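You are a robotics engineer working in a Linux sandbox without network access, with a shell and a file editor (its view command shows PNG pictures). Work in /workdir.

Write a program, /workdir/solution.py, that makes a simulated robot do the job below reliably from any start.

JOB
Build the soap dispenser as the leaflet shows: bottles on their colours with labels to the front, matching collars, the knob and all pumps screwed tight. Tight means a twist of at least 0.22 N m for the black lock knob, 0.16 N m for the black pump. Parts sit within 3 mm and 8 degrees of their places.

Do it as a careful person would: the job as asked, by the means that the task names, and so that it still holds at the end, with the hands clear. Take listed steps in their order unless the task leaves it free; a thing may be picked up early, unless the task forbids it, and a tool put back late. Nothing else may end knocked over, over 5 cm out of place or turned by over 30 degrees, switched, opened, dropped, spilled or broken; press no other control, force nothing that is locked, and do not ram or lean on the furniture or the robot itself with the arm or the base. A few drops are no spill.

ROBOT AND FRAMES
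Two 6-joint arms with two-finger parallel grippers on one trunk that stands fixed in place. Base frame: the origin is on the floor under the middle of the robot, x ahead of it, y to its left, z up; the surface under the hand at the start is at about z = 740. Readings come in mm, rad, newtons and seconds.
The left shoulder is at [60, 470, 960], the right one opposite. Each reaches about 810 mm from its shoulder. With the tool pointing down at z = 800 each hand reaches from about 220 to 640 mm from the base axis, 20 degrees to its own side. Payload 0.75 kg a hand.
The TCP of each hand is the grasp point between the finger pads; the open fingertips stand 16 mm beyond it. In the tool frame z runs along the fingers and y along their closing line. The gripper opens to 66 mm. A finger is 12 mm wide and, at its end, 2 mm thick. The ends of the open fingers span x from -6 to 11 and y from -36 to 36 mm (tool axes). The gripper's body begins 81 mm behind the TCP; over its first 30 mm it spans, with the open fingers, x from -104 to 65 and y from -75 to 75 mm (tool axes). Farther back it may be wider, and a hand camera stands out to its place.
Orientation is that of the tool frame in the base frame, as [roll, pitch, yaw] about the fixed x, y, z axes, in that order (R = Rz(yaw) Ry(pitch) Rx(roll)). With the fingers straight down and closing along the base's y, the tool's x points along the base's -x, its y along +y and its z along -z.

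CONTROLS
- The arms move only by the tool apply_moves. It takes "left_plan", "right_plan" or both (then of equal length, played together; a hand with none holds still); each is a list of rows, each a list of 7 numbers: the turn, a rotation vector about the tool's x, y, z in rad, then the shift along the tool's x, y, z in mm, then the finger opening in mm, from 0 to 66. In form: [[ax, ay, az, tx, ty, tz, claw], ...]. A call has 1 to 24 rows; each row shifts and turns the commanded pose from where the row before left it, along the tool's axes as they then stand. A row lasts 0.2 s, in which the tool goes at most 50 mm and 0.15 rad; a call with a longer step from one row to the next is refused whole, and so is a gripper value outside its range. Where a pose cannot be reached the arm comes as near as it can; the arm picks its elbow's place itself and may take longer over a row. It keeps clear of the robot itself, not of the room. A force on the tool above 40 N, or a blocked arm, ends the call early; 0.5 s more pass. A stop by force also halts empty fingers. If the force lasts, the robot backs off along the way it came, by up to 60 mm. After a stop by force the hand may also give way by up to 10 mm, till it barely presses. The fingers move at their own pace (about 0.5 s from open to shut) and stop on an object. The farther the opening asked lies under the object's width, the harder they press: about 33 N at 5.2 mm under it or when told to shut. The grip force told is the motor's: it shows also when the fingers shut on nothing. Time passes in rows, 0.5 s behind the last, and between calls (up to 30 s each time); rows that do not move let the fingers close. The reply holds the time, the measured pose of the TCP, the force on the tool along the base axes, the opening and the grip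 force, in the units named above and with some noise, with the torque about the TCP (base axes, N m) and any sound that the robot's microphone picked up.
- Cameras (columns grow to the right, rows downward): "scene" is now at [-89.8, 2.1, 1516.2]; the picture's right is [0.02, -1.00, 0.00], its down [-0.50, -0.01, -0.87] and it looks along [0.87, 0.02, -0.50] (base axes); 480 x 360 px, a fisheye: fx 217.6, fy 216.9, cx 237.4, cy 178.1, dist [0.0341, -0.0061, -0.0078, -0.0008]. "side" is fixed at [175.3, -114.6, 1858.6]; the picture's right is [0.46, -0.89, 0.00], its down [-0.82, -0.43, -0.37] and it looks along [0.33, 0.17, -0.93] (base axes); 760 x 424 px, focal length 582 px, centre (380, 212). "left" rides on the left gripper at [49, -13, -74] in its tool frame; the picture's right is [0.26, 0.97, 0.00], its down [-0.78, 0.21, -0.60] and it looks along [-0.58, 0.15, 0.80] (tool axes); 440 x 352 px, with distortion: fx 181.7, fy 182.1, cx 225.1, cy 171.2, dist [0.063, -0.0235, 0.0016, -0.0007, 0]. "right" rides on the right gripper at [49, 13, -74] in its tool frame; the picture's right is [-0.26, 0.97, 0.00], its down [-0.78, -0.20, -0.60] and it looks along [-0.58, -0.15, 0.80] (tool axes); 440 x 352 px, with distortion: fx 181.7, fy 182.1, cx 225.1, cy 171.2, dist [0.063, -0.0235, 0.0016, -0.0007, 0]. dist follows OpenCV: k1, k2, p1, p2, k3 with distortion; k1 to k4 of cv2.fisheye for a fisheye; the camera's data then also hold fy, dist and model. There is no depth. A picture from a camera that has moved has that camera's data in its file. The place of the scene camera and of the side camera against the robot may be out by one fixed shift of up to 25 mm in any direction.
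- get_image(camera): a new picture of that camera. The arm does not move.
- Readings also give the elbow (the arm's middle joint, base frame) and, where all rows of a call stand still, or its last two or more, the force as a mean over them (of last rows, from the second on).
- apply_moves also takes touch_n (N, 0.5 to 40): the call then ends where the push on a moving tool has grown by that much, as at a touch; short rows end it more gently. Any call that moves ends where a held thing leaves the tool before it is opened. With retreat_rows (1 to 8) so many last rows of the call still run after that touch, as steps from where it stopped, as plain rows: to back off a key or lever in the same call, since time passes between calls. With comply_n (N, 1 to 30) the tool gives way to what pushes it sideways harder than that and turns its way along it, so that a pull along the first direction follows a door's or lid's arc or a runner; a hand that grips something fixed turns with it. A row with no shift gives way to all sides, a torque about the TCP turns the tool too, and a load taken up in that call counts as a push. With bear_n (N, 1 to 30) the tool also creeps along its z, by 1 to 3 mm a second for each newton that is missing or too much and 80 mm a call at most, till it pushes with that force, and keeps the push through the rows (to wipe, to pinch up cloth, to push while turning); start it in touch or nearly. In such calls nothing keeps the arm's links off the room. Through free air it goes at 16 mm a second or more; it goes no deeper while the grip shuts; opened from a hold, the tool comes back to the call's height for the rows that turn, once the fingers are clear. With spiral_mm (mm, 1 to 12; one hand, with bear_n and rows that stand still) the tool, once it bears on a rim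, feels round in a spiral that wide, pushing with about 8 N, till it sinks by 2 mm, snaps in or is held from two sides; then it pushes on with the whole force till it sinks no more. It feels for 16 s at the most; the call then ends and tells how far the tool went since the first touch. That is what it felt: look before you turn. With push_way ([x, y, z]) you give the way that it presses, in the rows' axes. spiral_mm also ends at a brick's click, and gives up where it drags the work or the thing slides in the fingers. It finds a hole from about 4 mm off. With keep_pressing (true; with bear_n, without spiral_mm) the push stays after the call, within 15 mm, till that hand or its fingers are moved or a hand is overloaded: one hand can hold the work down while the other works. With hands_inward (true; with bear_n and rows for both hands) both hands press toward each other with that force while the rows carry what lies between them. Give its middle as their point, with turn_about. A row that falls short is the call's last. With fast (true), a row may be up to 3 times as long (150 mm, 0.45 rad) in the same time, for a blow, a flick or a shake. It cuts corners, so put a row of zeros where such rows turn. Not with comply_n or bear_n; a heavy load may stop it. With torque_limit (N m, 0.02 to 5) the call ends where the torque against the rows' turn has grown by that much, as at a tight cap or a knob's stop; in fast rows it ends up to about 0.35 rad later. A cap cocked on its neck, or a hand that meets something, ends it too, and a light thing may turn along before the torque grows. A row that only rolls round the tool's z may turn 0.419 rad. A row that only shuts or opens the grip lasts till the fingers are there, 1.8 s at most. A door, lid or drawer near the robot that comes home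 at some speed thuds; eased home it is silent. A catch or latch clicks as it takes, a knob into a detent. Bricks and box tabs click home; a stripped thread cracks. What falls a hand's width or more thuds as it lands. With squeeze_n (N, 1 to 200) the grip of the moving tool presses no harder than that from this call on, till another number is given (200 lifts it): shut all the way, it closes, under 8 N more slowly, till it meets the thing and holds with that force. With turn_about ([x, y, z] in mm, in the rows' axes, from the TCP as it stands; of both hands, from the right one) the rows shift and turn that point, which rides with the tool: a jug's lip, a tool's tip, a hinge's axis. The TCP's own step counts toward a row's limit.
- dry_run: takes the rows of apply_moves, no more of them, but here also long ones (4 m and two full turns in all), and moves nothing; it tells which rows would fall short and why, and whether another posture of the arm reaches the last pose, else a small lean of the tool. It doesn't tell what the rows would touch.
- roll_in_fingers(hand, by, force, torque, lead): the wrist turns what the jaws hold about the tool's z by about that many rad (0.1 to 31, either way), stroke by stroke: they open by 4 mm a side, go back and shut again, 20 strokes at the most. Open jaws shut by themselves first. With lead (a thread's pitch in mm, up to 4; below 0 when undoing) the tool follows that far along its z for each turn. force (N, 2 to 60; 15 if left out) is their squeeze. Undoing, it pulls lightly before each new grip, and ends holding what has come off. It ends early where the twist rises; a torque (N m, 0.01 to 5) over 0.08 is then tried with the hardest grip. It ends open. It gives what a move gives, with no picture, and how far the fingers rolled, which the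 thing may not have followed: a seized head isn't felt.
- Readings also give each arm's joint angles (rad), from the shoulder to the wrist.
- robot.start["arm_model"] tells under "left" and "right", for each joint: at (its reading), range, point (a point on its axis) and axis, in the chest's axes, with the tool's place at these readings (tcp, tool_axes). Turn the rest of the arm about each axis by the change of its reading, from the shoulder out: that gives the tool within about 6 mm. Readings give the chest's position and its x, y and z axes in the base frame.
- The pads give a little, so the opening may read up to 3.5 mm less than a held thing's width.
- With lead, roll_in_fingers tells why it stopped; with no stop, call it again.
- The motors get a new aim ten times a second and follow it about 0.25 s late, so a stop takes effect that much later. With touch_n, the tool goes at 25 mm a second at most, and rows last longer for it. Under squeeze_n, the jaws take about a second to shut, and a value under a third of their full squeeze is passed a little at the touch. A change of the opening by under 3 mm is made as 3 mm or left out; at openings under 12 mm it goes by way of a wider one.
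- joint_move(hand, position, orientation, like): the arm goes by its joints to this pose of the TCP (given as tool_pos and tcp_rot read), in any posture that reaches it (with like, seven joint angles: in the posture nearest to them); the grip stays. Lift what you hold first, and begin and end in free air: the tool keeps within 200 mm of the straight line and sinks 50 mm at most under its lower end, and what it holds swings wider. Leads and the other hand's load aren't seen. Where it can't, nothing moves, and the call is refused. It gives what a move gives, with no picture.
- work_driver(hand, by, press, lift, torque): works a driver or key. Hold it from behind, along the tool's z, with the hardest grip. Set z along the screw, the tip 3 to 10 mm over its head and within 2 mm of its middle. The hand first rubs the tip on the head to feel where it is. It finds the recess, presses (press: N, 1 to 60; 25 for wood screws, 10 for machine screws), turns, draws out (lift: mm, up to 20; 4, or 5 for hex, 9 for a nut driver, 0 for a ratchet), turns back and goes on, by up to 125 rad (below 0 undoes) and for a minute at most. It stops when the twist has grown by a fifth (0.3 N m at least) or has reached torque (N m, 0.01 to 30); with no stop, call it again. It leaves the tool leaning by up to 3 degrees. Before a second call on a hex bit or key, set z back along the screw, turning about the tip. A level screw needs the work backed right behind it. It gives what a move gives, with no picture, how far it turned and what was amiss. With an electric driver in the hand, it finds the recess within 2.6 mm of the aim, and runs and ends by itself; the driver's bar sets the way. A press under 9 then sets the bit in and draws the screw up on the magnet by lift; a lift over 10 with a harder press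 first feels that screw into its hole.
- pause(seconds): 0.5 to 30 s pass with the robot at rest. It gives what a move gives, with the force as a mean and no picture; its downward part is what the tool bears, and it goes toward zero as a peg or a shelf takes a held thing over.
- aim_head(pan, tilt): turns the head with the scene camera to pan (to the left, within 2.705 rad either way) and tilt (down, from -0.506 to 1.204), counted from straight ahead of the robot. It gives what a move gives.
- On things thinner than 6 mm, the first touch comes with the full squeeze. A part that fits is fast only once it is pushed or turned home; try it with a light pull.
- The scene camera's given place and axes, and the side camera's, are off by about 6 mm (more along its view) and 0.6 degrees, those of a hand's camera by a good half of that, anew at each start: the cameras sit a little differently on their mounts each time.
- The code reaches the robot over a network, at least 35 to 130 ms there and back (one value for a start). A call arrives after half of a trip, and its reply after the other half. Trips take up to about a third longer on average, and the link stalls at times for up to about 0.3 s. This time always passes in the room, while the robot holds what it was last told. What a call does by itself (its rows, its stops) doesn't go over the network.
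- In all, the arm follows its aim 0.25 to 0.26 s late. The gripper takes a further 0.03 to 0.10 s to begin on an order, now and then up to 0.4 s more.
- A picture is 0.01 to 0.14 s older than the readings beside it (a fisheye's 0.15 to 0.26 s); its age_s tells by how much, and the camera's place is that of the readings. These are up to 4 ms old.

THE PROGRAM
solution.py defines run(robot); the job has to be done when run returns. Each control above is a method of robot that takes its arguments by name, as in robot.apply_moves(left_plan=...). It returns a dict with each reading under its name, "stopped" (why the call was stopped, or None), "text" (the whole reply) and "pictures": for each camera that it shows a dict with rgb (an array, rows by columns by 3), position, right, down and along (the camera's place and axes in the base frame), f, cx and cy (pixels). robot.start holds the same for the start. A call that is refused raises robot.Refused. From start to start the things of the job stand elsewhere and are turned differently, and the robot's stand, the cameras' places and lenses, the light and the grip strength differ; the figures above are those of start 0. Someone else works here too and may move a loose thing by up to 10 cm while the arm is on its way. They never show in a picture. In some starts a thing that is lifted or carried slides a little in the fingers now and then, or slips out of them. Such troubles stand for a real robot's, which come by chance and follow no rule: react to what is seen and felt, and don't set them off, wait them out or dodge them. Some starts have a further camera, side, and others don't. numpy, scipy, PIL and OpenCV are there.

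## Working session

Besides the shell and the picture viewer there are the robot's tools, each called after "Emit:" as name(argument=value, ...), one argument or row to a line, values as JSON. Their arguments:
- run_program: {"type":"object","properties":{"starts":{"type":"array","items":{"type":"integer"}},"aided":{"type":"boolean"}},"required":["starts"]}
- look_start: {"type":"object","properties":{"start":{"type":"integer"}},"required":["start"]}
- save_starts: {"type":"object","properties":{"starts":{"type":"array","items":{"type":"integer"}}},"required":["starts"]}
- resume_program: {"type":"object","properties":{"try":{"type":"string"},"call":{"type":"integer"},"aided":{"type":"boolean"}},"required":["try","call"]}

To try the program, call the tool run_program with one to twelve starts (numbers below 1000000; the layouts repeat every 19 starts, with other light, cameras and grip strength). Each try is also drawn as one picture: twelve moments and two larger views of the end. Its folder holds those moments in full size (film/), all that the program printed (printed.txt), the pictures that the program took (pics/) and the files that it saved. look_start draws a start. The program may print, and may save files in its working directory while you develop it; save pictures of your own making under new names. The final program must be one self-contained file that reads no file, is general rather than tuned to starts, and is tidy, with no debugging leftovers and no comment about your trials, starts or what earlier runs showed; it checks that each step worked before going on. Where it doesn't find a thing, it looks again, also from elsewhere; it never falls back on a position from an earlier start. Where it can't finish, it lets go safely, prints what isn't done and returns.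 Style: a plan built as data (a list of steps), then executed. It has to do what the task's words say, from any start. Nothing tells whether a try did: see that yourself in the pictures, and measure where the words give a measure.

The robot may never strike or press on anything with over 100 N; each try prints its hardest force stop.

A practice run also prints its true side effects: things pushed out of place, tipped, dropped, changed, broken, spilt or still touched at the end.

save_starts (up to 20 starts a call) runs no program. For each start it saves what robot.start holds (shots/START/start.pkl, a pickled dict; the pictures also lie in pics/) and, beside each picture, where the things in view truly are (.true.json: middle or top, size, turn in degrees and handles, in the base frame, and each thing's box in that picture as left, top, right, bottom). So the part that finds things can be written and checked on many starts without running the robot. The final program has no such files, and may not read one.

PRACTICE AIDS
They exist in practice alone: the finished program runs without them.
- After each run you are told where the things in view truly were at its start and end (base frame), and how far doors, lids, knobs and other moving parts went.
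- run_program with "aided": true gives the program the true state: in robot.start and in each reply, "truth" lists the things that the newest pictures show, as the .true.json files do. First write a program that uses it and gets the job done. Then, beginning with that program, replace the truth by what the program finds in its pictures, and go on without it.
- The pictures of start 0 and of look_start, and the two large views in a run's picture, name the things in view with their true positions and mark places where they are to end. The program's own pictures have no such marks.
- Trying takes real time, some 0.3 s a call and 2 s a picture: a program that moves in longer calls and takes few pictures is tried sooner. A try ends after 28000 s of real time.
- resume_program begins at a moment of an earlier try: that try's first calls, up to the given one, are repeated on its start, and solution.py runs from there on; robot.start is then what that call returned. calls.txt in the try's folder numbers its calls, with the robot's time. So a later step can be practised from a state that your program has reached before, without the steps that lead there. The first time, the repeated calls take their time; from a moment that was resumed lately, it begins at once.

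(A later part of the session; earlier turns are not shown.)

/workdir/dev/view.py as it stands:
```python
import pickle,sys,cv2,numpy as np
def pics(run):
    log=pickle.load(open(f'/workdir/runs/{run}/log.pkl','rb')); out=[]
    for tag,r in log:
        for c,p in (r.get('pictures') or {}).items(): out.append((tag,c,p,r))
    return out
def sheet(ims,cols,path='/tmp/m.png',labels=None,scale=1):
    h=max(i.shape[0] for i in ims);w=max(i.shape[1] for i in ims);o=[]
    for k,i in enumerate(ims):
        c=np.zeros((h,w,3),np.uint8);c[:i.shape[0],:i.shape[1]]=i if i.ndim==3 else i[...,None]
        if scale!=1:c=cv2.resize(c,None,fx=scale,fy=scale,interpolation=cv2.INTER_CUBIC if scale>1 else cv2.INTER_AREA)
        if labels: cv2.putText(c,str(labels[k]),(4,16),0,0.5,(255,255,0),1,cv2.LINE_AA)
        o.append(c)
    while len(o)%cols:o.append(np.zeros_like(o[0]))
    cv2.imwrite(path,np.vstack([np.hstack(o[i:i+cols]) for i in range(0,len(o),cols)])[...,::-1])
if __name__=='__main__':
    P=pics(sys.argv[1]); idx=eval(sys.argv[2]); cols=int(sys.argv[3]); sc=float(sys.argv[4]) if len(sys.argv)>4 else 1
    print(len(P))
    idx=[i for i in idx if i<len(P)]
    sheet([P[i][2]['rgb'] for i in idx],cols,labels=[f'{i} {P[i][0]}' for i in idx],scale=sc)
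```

```bash
cd /workdir && cat src/50_vision.py dev/lib.py dev/tr.py dev/t1.py
```

```text
# ---------------------------------------------------------------- pictures

# Of two tints that meet at an outline, the earlier one tells what to look for.
TINTS = (*COLOURS, "black", "white", "wood", "metal", "shade")
ORDER = {tint: rank for rank, tint in enumerate(("shade", *TINTS[:-1], None))}
CONTRASTS = np.array([[1, 0, -1], [-0.8, 1.6, -0.8], [-1, 0, 1], [-0.4] * 3, [0.4] * 3, [1, 0, -1], [0.33] * 3, [-0.4] * 3])
BLEED = np.array([0.3, 0.3, 0.3, 0.22, 0.0, 0.1, 0.0, 0.3])  # pixels that a tint loses to its surroundings
METAL = TINTS.index("metal")
# A finger at y > 0 with the jaws shut: its straight outlines (ends and outward way), and its two convex parts.
FINGER_EDGES = np.array([[[7.8, 2.5, 15.43], [12.9, 12.69, -9.19], [1, 1, 0]], [[4.85, 0, 17.06], [-2.27, -0.18, 16.61], [0, 0, 1]],
                         [[-4.5, 0.51, 10.49], [-17.45, 4.15, -25.13], [-1, 0, 0]]])
FINGER_PARTS = [np.array(part, float) for part in (
    [[7.5, 0, 17], [7.6, 2, 17], [-2.5, 0, 17], [-2.5, 2, 17], [19, 5, -36], [18.6, 24, -36], [-27, 7, -52], [-27, 28, -52]],
    [[15, 4, -24], [15, 19, -24], [26, 6, -42], [26, 29, -42], [27, 7, -52], [27, 30, -52], [-27, 7, -52], [-27, 30, -52],
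     [-27, 8, -80], [-27, 30, -80], [15, 8, -68], [15, 30, -68]])]


def ramp(value, low, high):
    return np.clip((value - low) / (high - low), 0, 1)


class Outline:
    """Outline samples of one thing, in its frame, each with the tint that marks it and that tint's side."""

    def __init__(self, thing, points, tangents, outward, tints, signs):
        self.thing, self.points, self.tangents, self.outward = thing, points, tangents, outward
        self.tints, self.signs = tints, signs

    def __len__(self):
        return len(self.points)

    def only(self, chosen):
        return Outline(self.thing, *(a[chosen] for a in (self.points, self.tangents, self.outward, self.tints, self.signs)))


class View:
    """A picture and the camera that took it."""

    def __init__(self, picture, camera, hand=None, opening=OPEN):
        self.lens, self.camera, self.hand, self.opening = picture, camera, hand, opening
        self.height, self.width = picture["rgb"].shape[:2]
        self.refresh()
        rgb = cv2.GaussianBlur(picture["rgb"].astype(np.float32), (0, 0), 0.6)
        self.mask_fingers()
        rgb /= self.table_colour(rgb)
        light = rgb.mean(2)
        self.light, self.contrast = light + 0.15, np.einsum("hwc,kc->khw", rgb, CONTRASTS).astype(np.float32)
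        red, green, blue = np.moveaxis(rgb, 2, 0) / (light + 0.1)
        level = np.log(light + 0.05)
        self.likeness = np.array([
            ramp(red - blue, 0.45, 0.95) * ramp(red - green, 0.25, 0.55),
            ramp(green - np.maximum(red, blue), 0.08, 0.3), ramp(blue - red, 0.2, 0.6),
            ramp(light, 0.7, 0.45) * ramp(np.ptp(rgb, axis=2), 0.25, 0.15), ramp(light, 1.0, 1.35),
            ramp(red - blue, 0.2, 0.5) * ramp(red - green, 0.6, 0.45), 4 * level, -2 * level], np.float32)

    def refresh(self):
        self.pose, self.twists = self.camera.place()
        self.eye = self.pose[:3, 3]

    def project(self, points):
        local = (points - self.eye) @ self.pose[:3, :3]
        flat = local[..., :2] / np.maximum(local[..., 2:], 0.5)
        k, square = self.lens["dist"], np.sum(flat ** 2, -1, keepdims=True)
        if self.lens["model"] == "fisheye":
            angle = np.arctan(np.sqrt(square))
            flat = flat * angle / np.sqrt(square + 1e-12) * np.polyval([*k[3::-1], 1], angle ** 2)
        else:
            skew = np.array([k[3], k[2]])
            flat = flat * (np.polyval([k[4], k[1], k[0], 1], np.minimum(square, 3)) + 2 * np.clip(flat, -2, 2) @ skew[:, None]) \
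                + np.minimum(square, 3) * skew
        return flat * [self.lens["f"], self.lens["fy"]] + [self.lens["cx"], self.lens["cy"]]

    def on_level(self, pixels, z):
        """Where the rays of pixels meet a level plane."""
        matrix = np.array([[self.lens["f"], 0, self.lens["cx"]], [0, self.lens["fy"], self.lens["cy"]], [0, 0, 1]])
        undistort = cv2.fisheye.undistortPoints if self.lens["model"] == "fisheye" else cv2.undistortPoints
        flat = undistort(np.asarray(pixels, float).reshape(-1, 1, 2), matrix, np.array(self.lens["dist"], float))[:, 0]
        rays = np.c_[flat, np.ones(len(flat))] @ self.pose[:3, :3].T
        return self.eye + rays * (z - self.eye[2]) / np.minimum(rays[:, 2:], -1e-3)

    def mask_fingers(self):
        hidden = np.zeros((self.height, self.width), np.uint8)
        for side in (-1, 1) if self.hand else ():
            for part in FINGER_PARTS:
                corners = (part + [0, self.opening / 2, 0]) * [1, side, 1]
                lines = corners[:, None, None] + (corners[None, :, None] - corners[:, None, None]) * np.linspace(0, 0.5, 5)[:, None]
                pixels = self.project(apply(self.hand.place()[0], lines.reshape(-1, 3)))
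                cv2.fillConvexPoly(hidden, cv2.convexHull(np.clip(pixels, -2000, 2000).astype(np.int32)), 1)
        self.clear = 1 - cv2.dilate(hidden, np.ones((5, 5), np.uint8))
        self.clear[[0, 1, -2, -1], :] = self.clear[:, [0, 1, -2, -1]] = 0

    def table_colour(self, rgb):
        """The camera's colour of the bare table, from its pictures so far."""
        spots = np.mgrid[220:700:12, -550:550:12, TABLE:TABLE + 1].reshape(3, -1).T
        pixels = self.project(spots)
        seen = self.pick(rgb, pixels[self.pick(self.clear, pixels) > 0])
        if len(seen) > 300 and self.eye[2] > TABLE + 270:
            self.camera.greys.append(np.median(seen, 0))
        return np.median(self.camera.greys or [np.median(rgb, (0, 1))], 0).astype(np.float32)

    def pick(self, image, pixels, layers=None):
        u = np.clip(pixels[..., 0] + 0.5, 0, self.width - 1).astype(int)
        v = np.clip(pixels[..., 1] + 0.5, 0, self.height - 1).astype(int)
        return image[v, u] if layers is None else image[layers, v, u]

    def blend(self, images, layers, pixels):
        corner = np.floor(pixels)
        u, v = np.moveaxis(pixels - corner, -1, 0)
        return sum(weight * self.pick(images, corner + step, layers) for step, weight in
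                   (((0, 0), (1 - u) * (1 - v)), ((1, 0), u * (1 - v)), ((0, 1), (1 - u) * v), ((1, 1), u * v)))

    def image_of(self, outline, pose):
        """The samples' places in the room and the picture, their normals, lengths and the pixels in a mm."""
        points = apply(pose, outline.points)
        pixels = self.project(points)
        along = self.project(apply(pose, outline.points + 0.1 * outline.tangents)) - pixels
        across = self.project(apply(pose, outline.points + 0.1 * outline.outward)) - pixels
        normals = unit(along[:, ::-1] * [1, -1])
        scale = 10 * np.sum(normals * across, 1)
        return points, pixels, normals * np.sign(scale)[:, None], 10 * norm(along), np.abs(scale) + 1e-6

    def bare_outline(self, thing, pose, spacing):
        """A thing's outline, spacing pixels apart, as if nothing hid it; and the solid of each sample."""
        points, tangents, outward, owner = thing.shape.outline(apply(inverse(pose), self.eye))
        tints = np.array([TINTS.index(solid.tint or "metal") for solid in thing.shape.solids])[owner]
        outline = Outline(thing, points, tangents, outward, tints, np.ones(len(points)))
        chosen = np.diff(np.cumsum(self.image_of(outline, pose)[3]) // spacing, prepend=-1) > 0
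        return outline.only(chosen), owner[chosen]

    def trace(self, thing, scenery):
        """The part of a thing's outline that this picture should show."""
        pose = thing.pose()
        outline, owner = self.bare_outline(thing, pose, 2.0)
        points, pixels, normals, _, scale = self.image_of(outline, pose)
        shown = np.all([self.pick(self.clear, pixels + k * normals) > 0 for k in (-1.5, 1.5)], 0)
        shown &= (points - self.eye) @ self.pose[:3, 2] > 25
        outline, owner, points, step = outline.only(shown), owner[shown], points[shown], np.maximum(1.2, 1.5 / scale[shown])
        outward = outline.outward @ pose[:3, :3].T
        depth = np.minimum(step, np.array([solid.half.min() for solid in thing.shape.solids])[owner])
        inside, outside = scenery.first_hits(self.eye, np.r_[points - depth[:, None] * outward, points + step[:, None] * outward]).reshape(2, -1)
        ranks = np.array([ORDER[solid.tint] for solid in scenery.solids] + [ORDER[None]])
        tints = np.array([TINTS.index(solid.tint or "metal") for solid in scenery.solids] + [METAL])
        own = ranks[inside] < ranks[outside]
        outline.tints, outline.signs = np.where(own, tints[inside], tints[outside]), np.where(own, 1, -1)
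        return outline.only((inside == scenery.first[thing] + owner) & (ranks[inside] != ranks[outside]))

    def finger_outline(self):
        rows = [[*(a + (b - a) * share + [0, self.opening / 2, 0]) * [1, side, 1], *(b - a) * [1, side, 1] / 10, *out * [1, side, 1]]
                for side in (-1, 1) for a, b, out in FINGER_EDGES for share in np.linspace(0, 1, 14)]
        points, tangents, outward = np.hsplit(np.array(rows), 3)
        return Outline(self.hand, points, tangents, unit(outward), np.full(len(rows), TINTS.index("black")), np.ones(len(rows)))

    def agreement(self, tints, signs, pixels, across):
        """From -1 to 1: how well the tints on both sides of pixels match an outline there."""
        step = self.pick(self.likeness, pixels - across, tints) - self.pick(self.likeness, pixels + across, tints)
        step = np.clip(np.where(tints == METAL, np.abs(step), signs * step), -1, 1)
        return np.where(self.pick(self.clear, pixels) > 0, step, 0.2)

    def edges_near(self, outline, pixels, normals, reach):
        """How far along its normal each sample's edge lies, and how plain that edge is."""
        offsets = np.arange(-reach - 1.5, reach + 1.6, 0.5)
        probes = pixels[:, None] + normals[:, None] * offsets[:, None]
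        profile = self.blend(self.contrast, outline.tints[:, None], probes)
        step = (profile[:, :-4] - profile[:, 4:]) / self.pick(self.light, pixels)[:, None]
        step = np.where(outline.tints[:, None] == METAL, np.abs(step), outline.signs[:, None] * step)
        left, middle, right = step[:, :-2], step[:, 1:-1], step[:, 2:]
        peaks = middle * ((middle >= left) & (middle > right))
        best = np.argmax(peaks * np.exp(-0.5 * (offsets[3:-3] / (reach + 0.5)) ** 2), 1)[:, None]
        left, middle, right, peak = (np.take_along_axis(a, best, 1)[:, 0] for a in (left, middle, right, peaks))
        found = offsets[3:-3][best[:, 0]] + 0.25 * np.clip((right - left) / np.maximum(2 * middle - left - right, 1e-6), -1, 1)
        return found + outline.signs * BLEED[outline.tints], ramp(peak, 0.04, 0.16)

    def slopes(self, outline):
        """The samples in the picture, and how their pixels move with each correction."""
        pose, twists = outline.thing.place()
        points, pixels, normals, _, scale = self.image_of(outline, pose)
        gradient = np.stack([self.project(points + 0.1 * axis) - pixels for axis in np.eye(3)], -1) * 10
        return pixels, normals, scale, np.concatenate([np.cross(points[:, None], gradient), gradient], -1) @ (twists - self.twists)

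    def align(self, outlines, belief):
        """Tries shifts along the most doubtful ways and moves the belief to the one that matches best."""
        pixels, normals, _, slopes = (np.concatenate(a) for a in zip(*map(self.slopes, outlines)))
        some = slice(None, None, len(pixels) // 250 + 1)
        tints, signs = (np.concatenate([getattr(o, name) for o in outlines])[some] for name in ("tints", "signs"))
        pixels, normals, slopes = pixels[some], normals[some], slopes[some]
        flat = slopes.reshape(-1, slopes.shape[-1])
        variances, ways = np.linalg.eigh(flat @ belief.spread @ flat.T)
        sizes = np.sqrt(np.maximum(variances[-3:], 1e-9) / len(pixels))
        if sizes[-1] < 1.0:
            return
        modes = belief.spread @ flat.T @ ways[:, -3:] / np.sqrt(np.maximum(variances[-3:], 1e-9))
        gap = max(2.0, sizes.prod() ** (1 / 3) / 3.5)
        trials = np.stack(np.meshgrid(*[np.arange(-(3.5 * s // gap), 3.5 * s // gap + 1) * gap / s for s in sizes]), -1).reshape(-1, 3)
        moved = pixels + np.einsum("nik,tk->tni", slopes @ modes, trials)
        scores = self.agreement(tints, signs, moved, gap * normals).mean(1) - 0.006 * np.sum(trials ** 2, 1)
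        belief.state += modes @ trials[np.argmax(scores)]
        self.refresh()

    def refine(self, outlines, belief, prior, reaches):
        """Draws the outlines onto the edges; gives the new covariance."""
        for reach in reaches:
            information, pull = 0, 0
            for outline in outlines:
                pixels, normals, scale, slopes = self.slopes(outline)
                found, plain = self.edges_near(outline, pixels, normals, reach)
                noise = np.hypot(0.35, 0.25 * scale) * np.where(outline.tints == METAL, 2, 1)
                weights = plain / (1 + (found / (0.3 * reach + 0.5 * noise)) ** 2)
                weights /= noise ** 2 * max(1, plain.sum() / 12)
                slopes = np.einsum("ni,nik->nk", normals, slopes)
                information = information + slopes.T @ (weights[:, None] * slopes)
                pull = pull + slopes.T @ (weights * (found + slopes @ (belief.state - prior)))
            spread = np.linalg.solve(np.eye(len(prior)) + belief.spread @ information, belief.spread)
            belief.state = prior + spread @ pull
            self.refresh()
        return (spread + spread.T) / 2

    def match(self, outline):
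        """The share of an outline that lies on edges of the right tint."""
        _, pixels, normals, _, scale = self.image_of(outline, outline.thing.place()[0])
        found, plain = self.edges_near(outline, pixels, normals, 2.5)
        tinted = ramp(self.agreement(outline.tints, outline.signs, pixels, np.maximum(1.5, 1.5 * scale)[:, None] * normals), 0.02, 0.2)
        return np.mean(plain * tinted * (np.abs(found) < 1.2 + 0.5 * scale))


def observe(view, things, belief):
    """Fits the known things to a picture. Gives the match and the outline's size of each that it shows."""
    def outlines():
        scenery = Scenery(things)
        traced = [view.trace(thing, scenery) for thing in things if thing.known and len(thing.shape.edges)]
        return [outline for outline in traced if len(outline) >= 8]

    prior, shown = belief.state.copy(), outlines()
    if shown:
        view.align(shown, belief)
        view.refine(outlines() or shown, belief, prior, (4, 3))
        shown = outlines()
    good = [outline for outline in shown if view.match(outline) > 0.3]
    if good:
        belief.spread = view.refine(good, belief, prior, (3, 2, 2))
    else:
        belief.state = prior
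        view.refresh()
    return {outline.thing: (view.match(outline), len(outline)) for outline in shown}


def fit_mount(view, belief):
    """Finds where the hand's camera sits from the open fingers in its picture."""
    prior, fingers = belief.state.copy(), view.finger_outline()
    view.clear[:] = 1
    view.align([fingers], belief)
    spread = view.refine([fingers], belief, prior, (8, 6, 4, 3, 2))
    found = view.match(fingers) > 0.7
    belief.state, belief.spread = (belief.state, spread) if found else (prior, belief.spread)
    view.refresh()
    view.mask_fingers()
    return found

import glob,sys,pickle,time
sys.path.insert(0,'/workdir/dev')
def load(g,upto='99'):
    for f in sorted(glob.glob('/workdir/src/*.py')):
        if f.split('/')[-1][:2]<=upto: exec(compile(open(f).read(),f,'exec'),g)
    g['np'].set_printoptions(precision=2,suppress=True,linewidth=220)
def draw(v,outlines,zoom=2,mask=True,gamma=0.75):
    import cv2,numpy as np
    im=(255*(v.lens['rgb']/255.)**gamma).astype(np.uint8)
    if mask: im[(v.clear==0)&(cv2.dilate(v.clear,np.ones((3,3),np.uint8))>0)]=(120,0,120)
    im=cv2.resize(im,None,fx=zoom,fy=zoom,interpolation=cv2.INTER_CUBIC)
    for o in outlines:
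        if not len(o): continue
        _,px,n,_,sc=v.image_of(o,o.thing.place()[0]); f,pl=v.edges_near(o,px,n,2.5)
        for p,ff,w in zip(px,f,pl):
            q=((p+0.5)*zoom-0.5+0.5).astype(int)
            if 0<=q[0]<im.shape[1]-1 and 0<=q[1]<im.shape[0]-1: im[q[1]:q[1]+(zoom>1)+1,q[0]:q[0]+(zoom>1)+1]=(255,255,0) if w>0.5 and abs(ff)<1.3 else (255,0,0)
    return im
# helpers: truth -> poses, and an offline rig for recorded pictures
from lib import *; load(globals(),'50')
from view import pics,sheet
NAMES={'dispenser stand':'stand','orange shampoo bottle':'orange bottle','green conditioner bottle':'green bottle','blue shower gel bottle':'blue bottle','lock plate':'plate','black lock knob':'knob','black pump':'pump','oak plate rest':'rest','oak pump rack':'rack'}
def true_pose(t):
    k=NAMES.get(t['name'],t['name']); R=rz(np.radians(t['yaw'])); c=np.array(t['centre'],float)
    off={'plate':[0,21.5,2],'pump':[0,-9,-25]}.get(k,[0,0,t['size'][2]/2])
    T=frame(R,c-R@off)
    if abs(T[2,3]-740)<1.2: T[2,3]=740
    return k,T
def all_truth(run):
    out={}
    for t,c,p,r in pics(run):
        for x in r.get('truth') or []: out[x['name'],tuple(np.round(np.array(x['centre'])/20))]=x
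    return [t for t in out.values() if NAMES.get(t['name'],t['name']) in SHAPES]
class Rig:
    def __init__(s):
        s.b=Belief(); s.l=None; s.hand={c:Calibration(s.b,c,(lambda c=c:s.rd(c))) for c in SIDE}; s.cam={c:Camera(s.b) for c in(*SIDE,'scene')}; s.mounted=set()
        s.room=Thing(s.b,'room'); s.room.put(np.eye(4),SURE); s.things=[s.room]
    def rd(s,c): return joints_for(c,frame(Rotation.from_euler('xyz',s.l[c+'_tcp_rot']).as_matrix(),s.l[c+'_tool_pos']))
    def view(s,c,p,r):
        s.l=r.get('_last',r); cam=s.cam[c]
        if c=='scene': cam.mount(p,SCENE_CAMERA_DOUBT); return View(p,cam)
        if not cam.known: cam.mount(p,HAND_CAMERA_DOUBT,s.hand[c])
        s.hand[c].note_posture(); v=View(p,cam,s.hand[c],s.l[c+'_grip_width'])
        if c not in s.mounted and fit_mount(v,s.b): s.mounted.add(c)
        return v
    def add(s,k,T,d,carrier=None):
        t=Thing(s.b,k); t.put(T,d,carrier); s.things.append(t); return t
    def outlines(s,v):
        sc=Scenery(s.things); return [v.trace(t,sc) for t in s.things if t.known and len(t.shape.edges)]
from tr import *
run=sys.argv[1]; g=Rig(); tru={}
for t in all_truth(run):
    if t['tilt']>20: continue
    k,T=true_pose(t); tru[g.add(k,T,STANDING*[1,1,0.3,0.5,0.5,1])]=T
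ims=[]
for t,c,p,r in pics(run):
    if t=='start': continue
    t0=time.time(); v=g.view(c,p,r); m=observe(v,g.things,g.b)
    print(c,'%.2fs'%(time.time()-t0),' '.join(f"{k.kind[:2]+k.kind.split()[-1][:2]}:{a:.2f}/{n}" for k,(a,n) in m.items())); ims.append(draw(v,g.outlines(v)))
for c in SIDE: print(c,np.degrees(g.hand[c].offsets()),np.degrees(np.sqrt(np.diag(g.b.spread))[g.hand[c].lasting]),g.b.state[g.cam[c].part][3:],np.sqrt(np.diag(g.b.spread))[g.cam[c].part][3:])
for t,T in tru.items(): print(t.kind,t.pose()[:3,3]-T[:3,3],'%.1f'%np.degrees(wrap(heading(t.pose())-heading(T))))
pickle.dump(ims,open('/tmp/ims.pkl','wb'))
sheet([ims[i] for i in eval(sys.argv[2])],2,scale=0.7)
```

```bash
cd /workdir && cat dev/view.py dev/mech.py dev/c3.py dev/layouts.py dev/t2.py dev/m9.py; ls runs; ls shots/0 shots/0/pics; cat shots/0/pics/000_scene.true.json | head -c 3000
```

```text
import pickle,sys,cv2,numpy as np
def pics(run):
    log=pickle.load(open(f'/workdir/runs/{run}/log.pkl','rb')); out=[]
    for tag,r in log:
        for c,p in (r.get('pictures') or {}).items(): out.append((tag,c,p,r))
    return out
def sheet(ims,cols,path='/tmp/m.png',labels=None,scale=1):
    h=max(i.shape[0] for i in ims);w=max(i.shape[1] for i in ims);o=[]
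    for k,i in enumerate(ims):
        c=np.zeros((h,w,3),np.uint8);c[:i.shape[0],:i.shape[1]]=i if i.ndim==3 else i[...,None]
        if scale!=1:c=cv2.resize(c,None,fx=scale,fy=scale,interpolation=cv2.INTER_CUBIC if scale>1 else cv2.INTER_AREA)
        if labels: cv2.putText(c,str(labels[k]),(4,16),0,0.5,(255,255,0),1,cv2.LINE_AA)
        o.append(c)
    while len(o)%cols:o.append(np.zeros_like(o[0]))
    cv2.imwrite(path,np.vstack([np.hstack(o[i:i+cols]) for i in range(0,len(o),cols)])[...,::-1])
if __name__=='__main__':
    P=pics(sys.argv[1]); idx=eval(sys.argv[2]); cols=int(sys.argv[3]); sc=float(sys.argv[4]) if len(sys.argv)>4 else 1
    print(len(P))
    idx=[i for i in idx if i<len(P)]
    sheet([P[i][2]['rgb'] for i in idx],cols,labels=[f'{i} {P[i][0]}' for i in idx],scale=sc)
import pickle
np.set_printoptions(precision=1, suppress=True, linewidth=200)
OFF={'left':np.radians([1.89,-0.12,0.34,-3.76,-0.91,-1.99]),'right':np.radians([1.12,-0.26,0.24,-1.67,-1.12,-1.09])}
class DLink(Link):
    def __init__(s,robot):
        super().__init__(robot); s.log=[]; s.truth={}; s.tag='pic'; s.n=0; s.take(robot.start)
    def take(s,r):
        new={}
        for t in r.get('truth') or []: new.setdefault(t['name'],[]).append(t)
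        s.truth.update(new)
    def call(s,c,**a):
        last=s.readings; r=super().call(c,**a); s.take(r); s.n+=1
        s.log.append((s.tag,dict(r,_args=a,_last={k:v for k,v in last.items() if k not in('pictures','text','arm_model','truth')})))
        extra=[l for l in r['text'].split('\n') if not l.startswith(('left_','right_','t:','chest','head','left joints','right joints','taken','stops so far'))]
        if extra: print('   >>',' | '.join(extra)[:420])
        return r
    def T(s,name,near=None):
        ts=[t for n in s.truth if name in n for t in s.truth[n]]
        return ts[0] if near is None else min(ts,key=lambda t:norm(np.array(t['centre'][:2])-near[:2]))
    def F(s,name,near=None):
        t=s.T(name,near); return frame(rz(np.radians(t['yaw'])),[*t['centre'][:2],t['centre'][2]-t['size'][2]/2])
    def tell(s,name,near=None):
        t=s.T(name,near); return f"{name} {t['centre']} yaw {t['yaw']} tilt {t['tilt']} z {t['foot_top_z']}"
    def pic(s,c,tag='pic'): s.tag=tag; return s.call('get_image',camera=c)
    def save(s): pickle.dump(s.log,open('log.pkl','wb'))
def st(a,tag=''): print(tag,'#%d'%a.link.n,a.pose()[:3,3],'F',a.reading('wrist_force'),'Mz',a.reading('moment')[2],'w',a.width())
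def jgo(a,goal):
    q0,q1=a.joints(),joints_for(a.side,goal); assert within_limits(q1),(q1,goal)
    n=int(max(np.abs(q1-q0).max()/0.09,norm(goal[:3,3]-a.pose()[:3,3])/25))+2; s=(1-np.cos(np.pi*np.arange(1,n+1)/n))/2
    a.follow([q0+(q1-q0)*k for k in s])
def to(a,goal,**k):
    assert within_limits(joints_for(a.side,goal)),(joints_for(a.side,goal),goal)
    a.go(goal); n=a.link.n; ok=a.settle(goal,**k); return ok,a.link.n-n
def setup(robot):
    k=DLink(robot); return k,Arm(k,'left',lambda:OFF['left']),Arm(k,'right',lambda:OFF['right'])
def bearing(a,p): return np.arctan2(*(np.asarray(p)[:3]-shoulder(a.side))[[1,0]])
def home(a): jgo(a,frame(pointing(0),[300,-330*SIDE[a.side],1030]))
def align(k,a,name,D,h,n=3,near=None,off=(0,0,0)):
    for i in range(n):
        B=k.F(name,near); e=D[:3,3]+UP*h-apply(B,off)
        dy=wrap(heading(D)-heading(B)) if 'bottle' in name or 'plate' in name or 'gel' in name or 'sham' in name or 'cond' in name else 0
        print('  align',k.tell(name,near),'err',e,np.degrees(dy))
        if norm(e[:2])<1 and abs(dy)<0.02: break
        P=apply(B,off); goal=frame(p=P+e)@frame(rz(dy))@frame(p=-P)@a.pose(); to(a,goal)
def back(a,d=50): p=a.pose(); a.go(shifted(p,-d*p[:3,2]))
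def release(a,w=66): a.go(a.pose(),free=False); a.grip(w)
def wiggle(a,g,press,amp,n=2):
    path=[]
    for i in range(n*8):
        t=i*np.pi/4; path.append(joints_for(a.side,shifted(g,[amp*np.cos(t),amp*np.sin(t),-press])))
    a.follow(path,free=False)
VIEWS=[(300,-480,1010,0.1,0,0),(480,-480,1020,1.3,0,0),(330,-200,1010,0.5,0,0.35),(270,-60,1000,-0.3,0,-0.3),(400,-150,1030,2.0,0.2,0)]
def view_pose(side,v):
    s=SIDE[side]; return frame(pointing(s*v[3],v[4])@rx(s*v[5]),[v[0],s*v[1],v[2]])
def park(side): return frame(pointing(0.6*SIDE[side]),[230,-640*SIDE[side],1060])
def run(robot):
    OFF['left']*=0; OFF['right']*=0
    k,L,R=setup(robot); k.log.append(('start',dict(robot.start)))
    try:
        k.call('aim_head',pan=0,tilt=0.95)
        jgo(L,park('left')); jgo(R,park('right')); k.call('pause',seconds=0.5); k.pic('scene','wide')
        for a in(L,R):
            for v in VIEWS: jgo(a,view_pose(a.side,v)); k.pic(a.side,'view')
            if a is L: jgo(a,park(a.side))
    finally: k.save()
import json,glob,numpy as np
def layout(s):
    th={}
    for f in sorted(glob.glob(f'/workdir/shots/{s}/pics/*.true.json')):
        for t in json.load(open(f))['things']: th[(t['name'],tuple(t['centre']))]=t
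    o={}
    for (n,c),t in th.items(): o.setdefault(n,[]).append(t)
    return o
from tr import *
import tr
from multiprocessing import Pool
RUNS=[r.split('/')[-1] for r in sorted(glob.glob('/workdir/runs/024_*'))]+['002_start10','003_start4','004_start4']
def one(run):
    g=Rig(); fing={}
    for t in all_truth(run):
        if t['tilt']>20: continue
        k,T=true_pose(t); g.add(k,T,np.array([0.001,0.001,0.006,0.35,0.35,0.1]) if k not in('pump',) else np.array([.01,.01,.02,1,1,.5]))
    for c in SIDE: fing[c]=Thing(g.b,'f'); fing[c].carrier=g.hand[c]; fing[c].doubt(np.array([0,0,0,3,1e-3,3.]))
    def fo(self):
        o=orig(self); o.thing=fing[self.hand.side]; return o
    View.finger_outline=fo
    for t,c,p,r in pics(run):
        if c=='side' or (c=='scene' and t!='wide') or t=='finger': continue
        v=g.view(c,p,r)
        if t!='start': observe(v,g.things,g.b)
    View.finger_outline=orig
    return [np.r_[g.b.state[fing[c].part][[3,5]],np.sqrt(np.diag(g.b.spread))[fing[c].part][[3,5]],np.degrees(g.hand[c].offsets()),g.b.state[g.cam[c].part][3:]] for c in SIDE]
orig=View.finger_outline
if __name__=='__main__':
    o=np.array(Pool(2).map(one,RUNS,1)).reshape(-1,13); print(o); print(np.median(o,0),o.std(0))
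def crank(k,a,D,angle,lean,touch):
    t=k.T('black pump',D); z=t['foot_top_z'][1]-44; sp=np.radians(t['yaw']-90); R=pointing(bearing(a,D),lean)
    pose=lambda th:frame(R,np.array([D[0]+31*np.cos(th),D[1]+31*np.sin(th),z+27+(th-sp)*3/6.283])-R[:,2]*16)
    a.grip(0); th=sp+1.3; jgo(a,lifted(pose(th),30)); to(a,pose(th),within=2); end=sp+0.55-angle; t0=k.readings['t']
    while th>end+0.05:
        nxt=max(end,th-2.1); ths=np.linspace(th,nxt,8)[1:]
        ok=a.follow([joints_for(a.side,pose(x)) for x in ths],free=False,**touch); p=apply(a.pose(),[0,0,16])-D
        got=nxt+wrap(np.arctan2(p[1],p[0])-nxt)
        print('  finger',round(np.degrees(got-sp)),'lag',round(np.degrees(got-nxt)),'r',round(np.hypot(*p[:2]),1),'z',round(p[2]+D[2]-z,1),'F',a.reading('wrist_force'),k.tell('black pump',D)[11:],k.tell('stand')[:30],round(k.readings['t']-t0))
        th=nxt if ok else got
    a.go(lifted(a.pose(),30),free=False)
def run(robot):
    k,L,R=setup(robot); a=R; a.claw=0
    try:
        k.pic('scene'); k.pic('side')
        release(a,50); a.go(lifted(a.pose(),52)); D=k.F('blue shower')[:3,3]+[0,0,127]; k.pic('side'); k.pic('right'); print(k.tell('black pump',D))
        crank(k,a,D,np.radians(594-50),0.3,dict(touch_n=14)); k.pic('right','cranked')
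        a.grip(50); near=np.array([411,-348.]); t=k.T('black pump',near)
        C=np.array([411,-348,848.])+rz(np.radians(t['yaw']))@[0,8.5,0]; g=frame(pointing(np.radians(t['yaw']+90),0.0),C+UP*20); jgo(a,lifted(g,70)); print(to(a,g)); a.grip(0); a.go(lifted(g,150),15)
        D=k.F('green cond')[:3,3]+[0,0,127]; g=frame(pointing(0.3),D+UP*(94+20+12)); jgo(a,shifted(g,[-70,-70,20])); a.go(g)
        g=shifted(g,[0,0,-100]); print(to(a,g)); print(k.tell('black pump',D),'calls',k.n)
        release(a,50); print('let go',k.tell('black pump',D)); a.go(lifted(a.pose(),48)); print('let go',k.tell('black pump',D)); k.pic('right')
        crank(k,a,D,np.radians(731-50),0.4,{}); k.pic('right','cranked')
    finally: k.save()
002_start10
003_start4
004_start4
005_start4
006_start4
007_start4
009_start4
010_start4
011_start4
012_start4
013_start4
014_start4
015_start4
016_start4
017_start4
018_start0
018_start1
018_start12
018_start17
018_start3
018_start6
019_start4
020_start4
021_start4
022_start4
023_start4
024_start0
024_start1
024_start11
024_start12
024_start15
024_start17
024_start18
024_start2
024_start4
024_start5
024_start8
024_start9
shots/0:
pics
start.pkl

shots/0/pics:
000_left.json
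000_left.png
000_left.true.json
000_right.json
000_right.png
000_right.true.json
000_scene.json
000_scene.png
000_scene.true.json
000_side.json
000_side.png
000_side.true.json
{"time_s": 0.0, "things": [{"name": "dispenser stand", "centre": [512.0, 19.0, 804.0], "size": [260.0, 110.0, 128.0], "yaw": 83.0, "tilt": 0, "foot_top_z": [740.0, 868.0], "box": [200, 245, 263, 272]}, {"name": "orange shampoo bottle", "centre": [556.0, 390.0, 803.0], "size": [52.0, 52.0, 127.0], "yaw": -86.0, "tilt": 0, "foot_top_z": [740.0, 867.0], "box": [143, 228, 162, 253]}, {"name": "green conditioner bottle", "centre": [493.0, 213.0, 803.0], "size": [52.0, 52.0, 127.0], "yaw": -87.0, "tilt": 0, "foot_top_z": [740.0, 867.0], "box": [178, 240, 195, 266]}, {"name": "blue shower gel bottle", "centre": [641.0, 324.0, 803.0], "size": [52.0, 52.0, 127.0], "yaw": 127.0, "tilt": 0, "foot_top_z": [740.0, 867.0], "box": [163, 221, 179, 243]}, {"name": "lock plate", "centre": [358.0, 0.0, 756.0], "size": [240.0, 97.0, 4.0], "yaw": -94.0, "tilt": 0, "foot_top_z": [754.0, 758.0], "box": [203, 276, 268, 300]}, {"name": "orange collar", "centre": [388.0, 288.0, 744.0], "size": [40.0, 40.0, 9.0], "yaw": -49.0, "tilt": 0, "foot_top_z": [740.0, 749.0], "box": [162, 274, 173, 284]}, {"name": "green collar", "centre": [317.0, 329.0, 744.0], "size": [40.0, 40.0, 9.0], "yaw": -71.0, "tilt": 0, "foot_top_z": [740.0, 749.0], "box": [148, 286, 160, 298]}, {"name": "blue collar", "centre": [317.0, 204.0, 744.0], "size": [40.0, 40.0, 9.0], "yaw": 24.0, "tilt": 0, "foot_top_z": [740.0, 749.0], "box": [178, 290, 190, 301]}, {"name": "black lock knob", "centre": [404.0, -207.0, 749.0], "size": [28.0, 28.0, 18.0], "yaw": -93.0, "tilt": 0, "foot_top_z": [740.0, 758.0], "box": [283, 274, 291, 281]}, {"name": "black pump", "centre":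 [511.0, -213.0, 754.0], "size": [33.0, 50.0, 138.0], "yaw": -90.0, "tilt": 90, "foot_top_z": [731.0, 776.0], "box": [280, 253, 294, 271]}, {"name": "black pump", "centre": [526.0, -326.0, 823.0], "size": [33.0, 50.0, 138.0], "yaw": -76.0, "tilt": 0, "foot_top_z": [754.0, 892.0], "box": [307, 229, 319, 252]}, {"name": "black pump", "centre": [557.0, -442.0, 758.0], "size": [33.0, 50.0, 138.0], "yaw": -105.0, "tilt": 90, "foot_top_z": [736.0, 781.0]}, {"name": "oak plate rest", "centre": [337.0, 2.0, 747.0], "size": [120.0, 70.0, 14.0], "yaw": -94.0, "tilt": 0, "foot_top_z": [740.0, 754.0], "box": [220, 283, 252, 302]}]}
```

View /workdir/start0/pics/000_side.png

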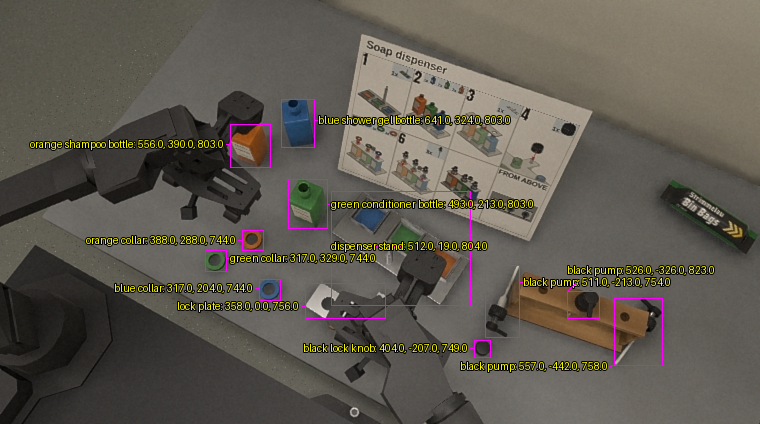

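```bash
cd /workdir/dev && export OMP_NUM_THREADS=1 OPENBLAS_NUM_THREADS=1 && python -c "
from view import *
ims=[]
for s in (0,9,12,17):
    P=pics(f'024_start{s}')
    ims+=[p['rgb'][60:300,60:420] for t,c,p,r in P if t=='wide']
sheet(ims,2,scale=1.8)
"
```

```text
(no output)
```

View /tmp/m.png

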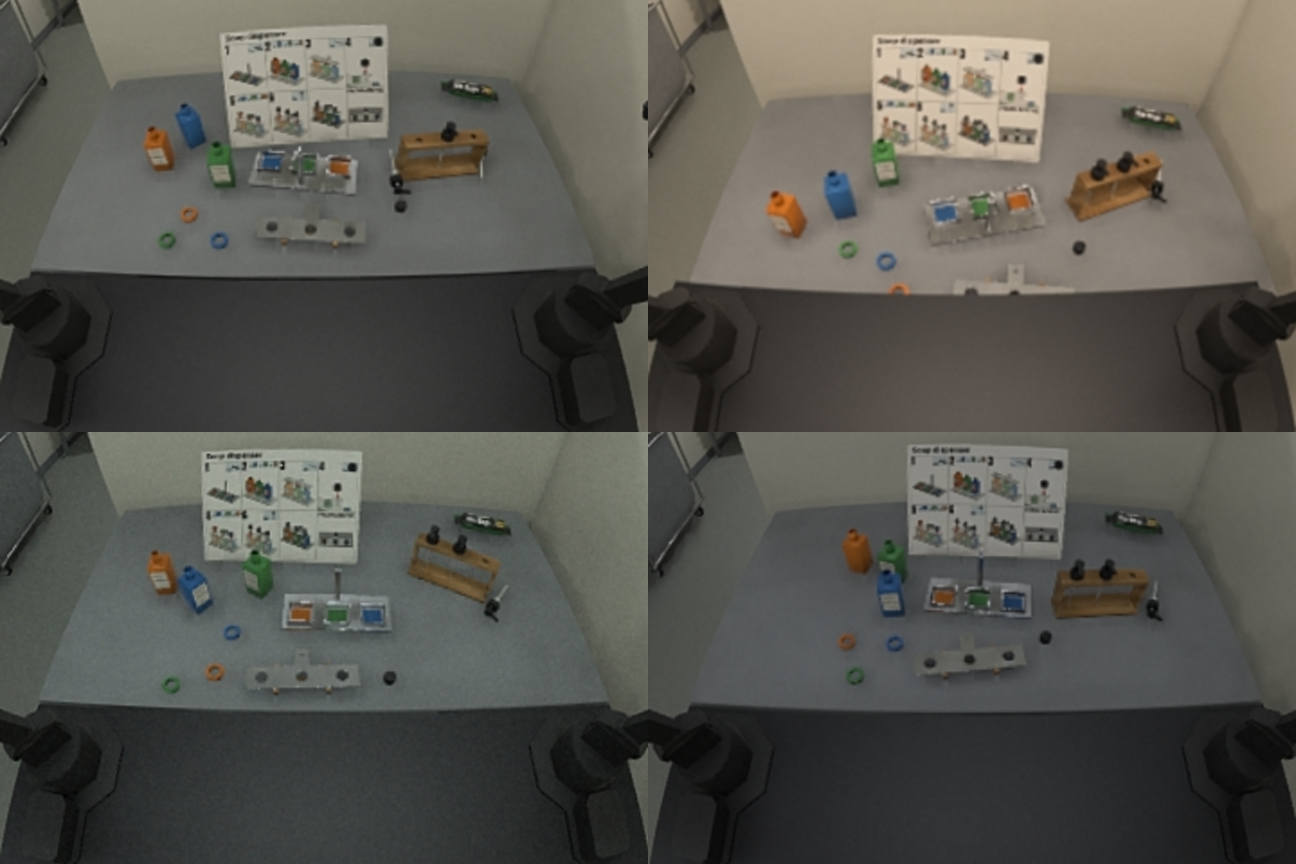

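```bash
cd /workdir/dev && export OMP_NUM_THREADS=1 OPENBLAS_NUM_THREADS=1 && python -c "
from view import *
P=pics('024_start0')
ims=[p['rgb'] for t,c,p,r in P if t=='view']
sheet(ims[:3]+ims[5:]+ims[3:4],3,scale=1.0)
"
```

```text
(no output)
```

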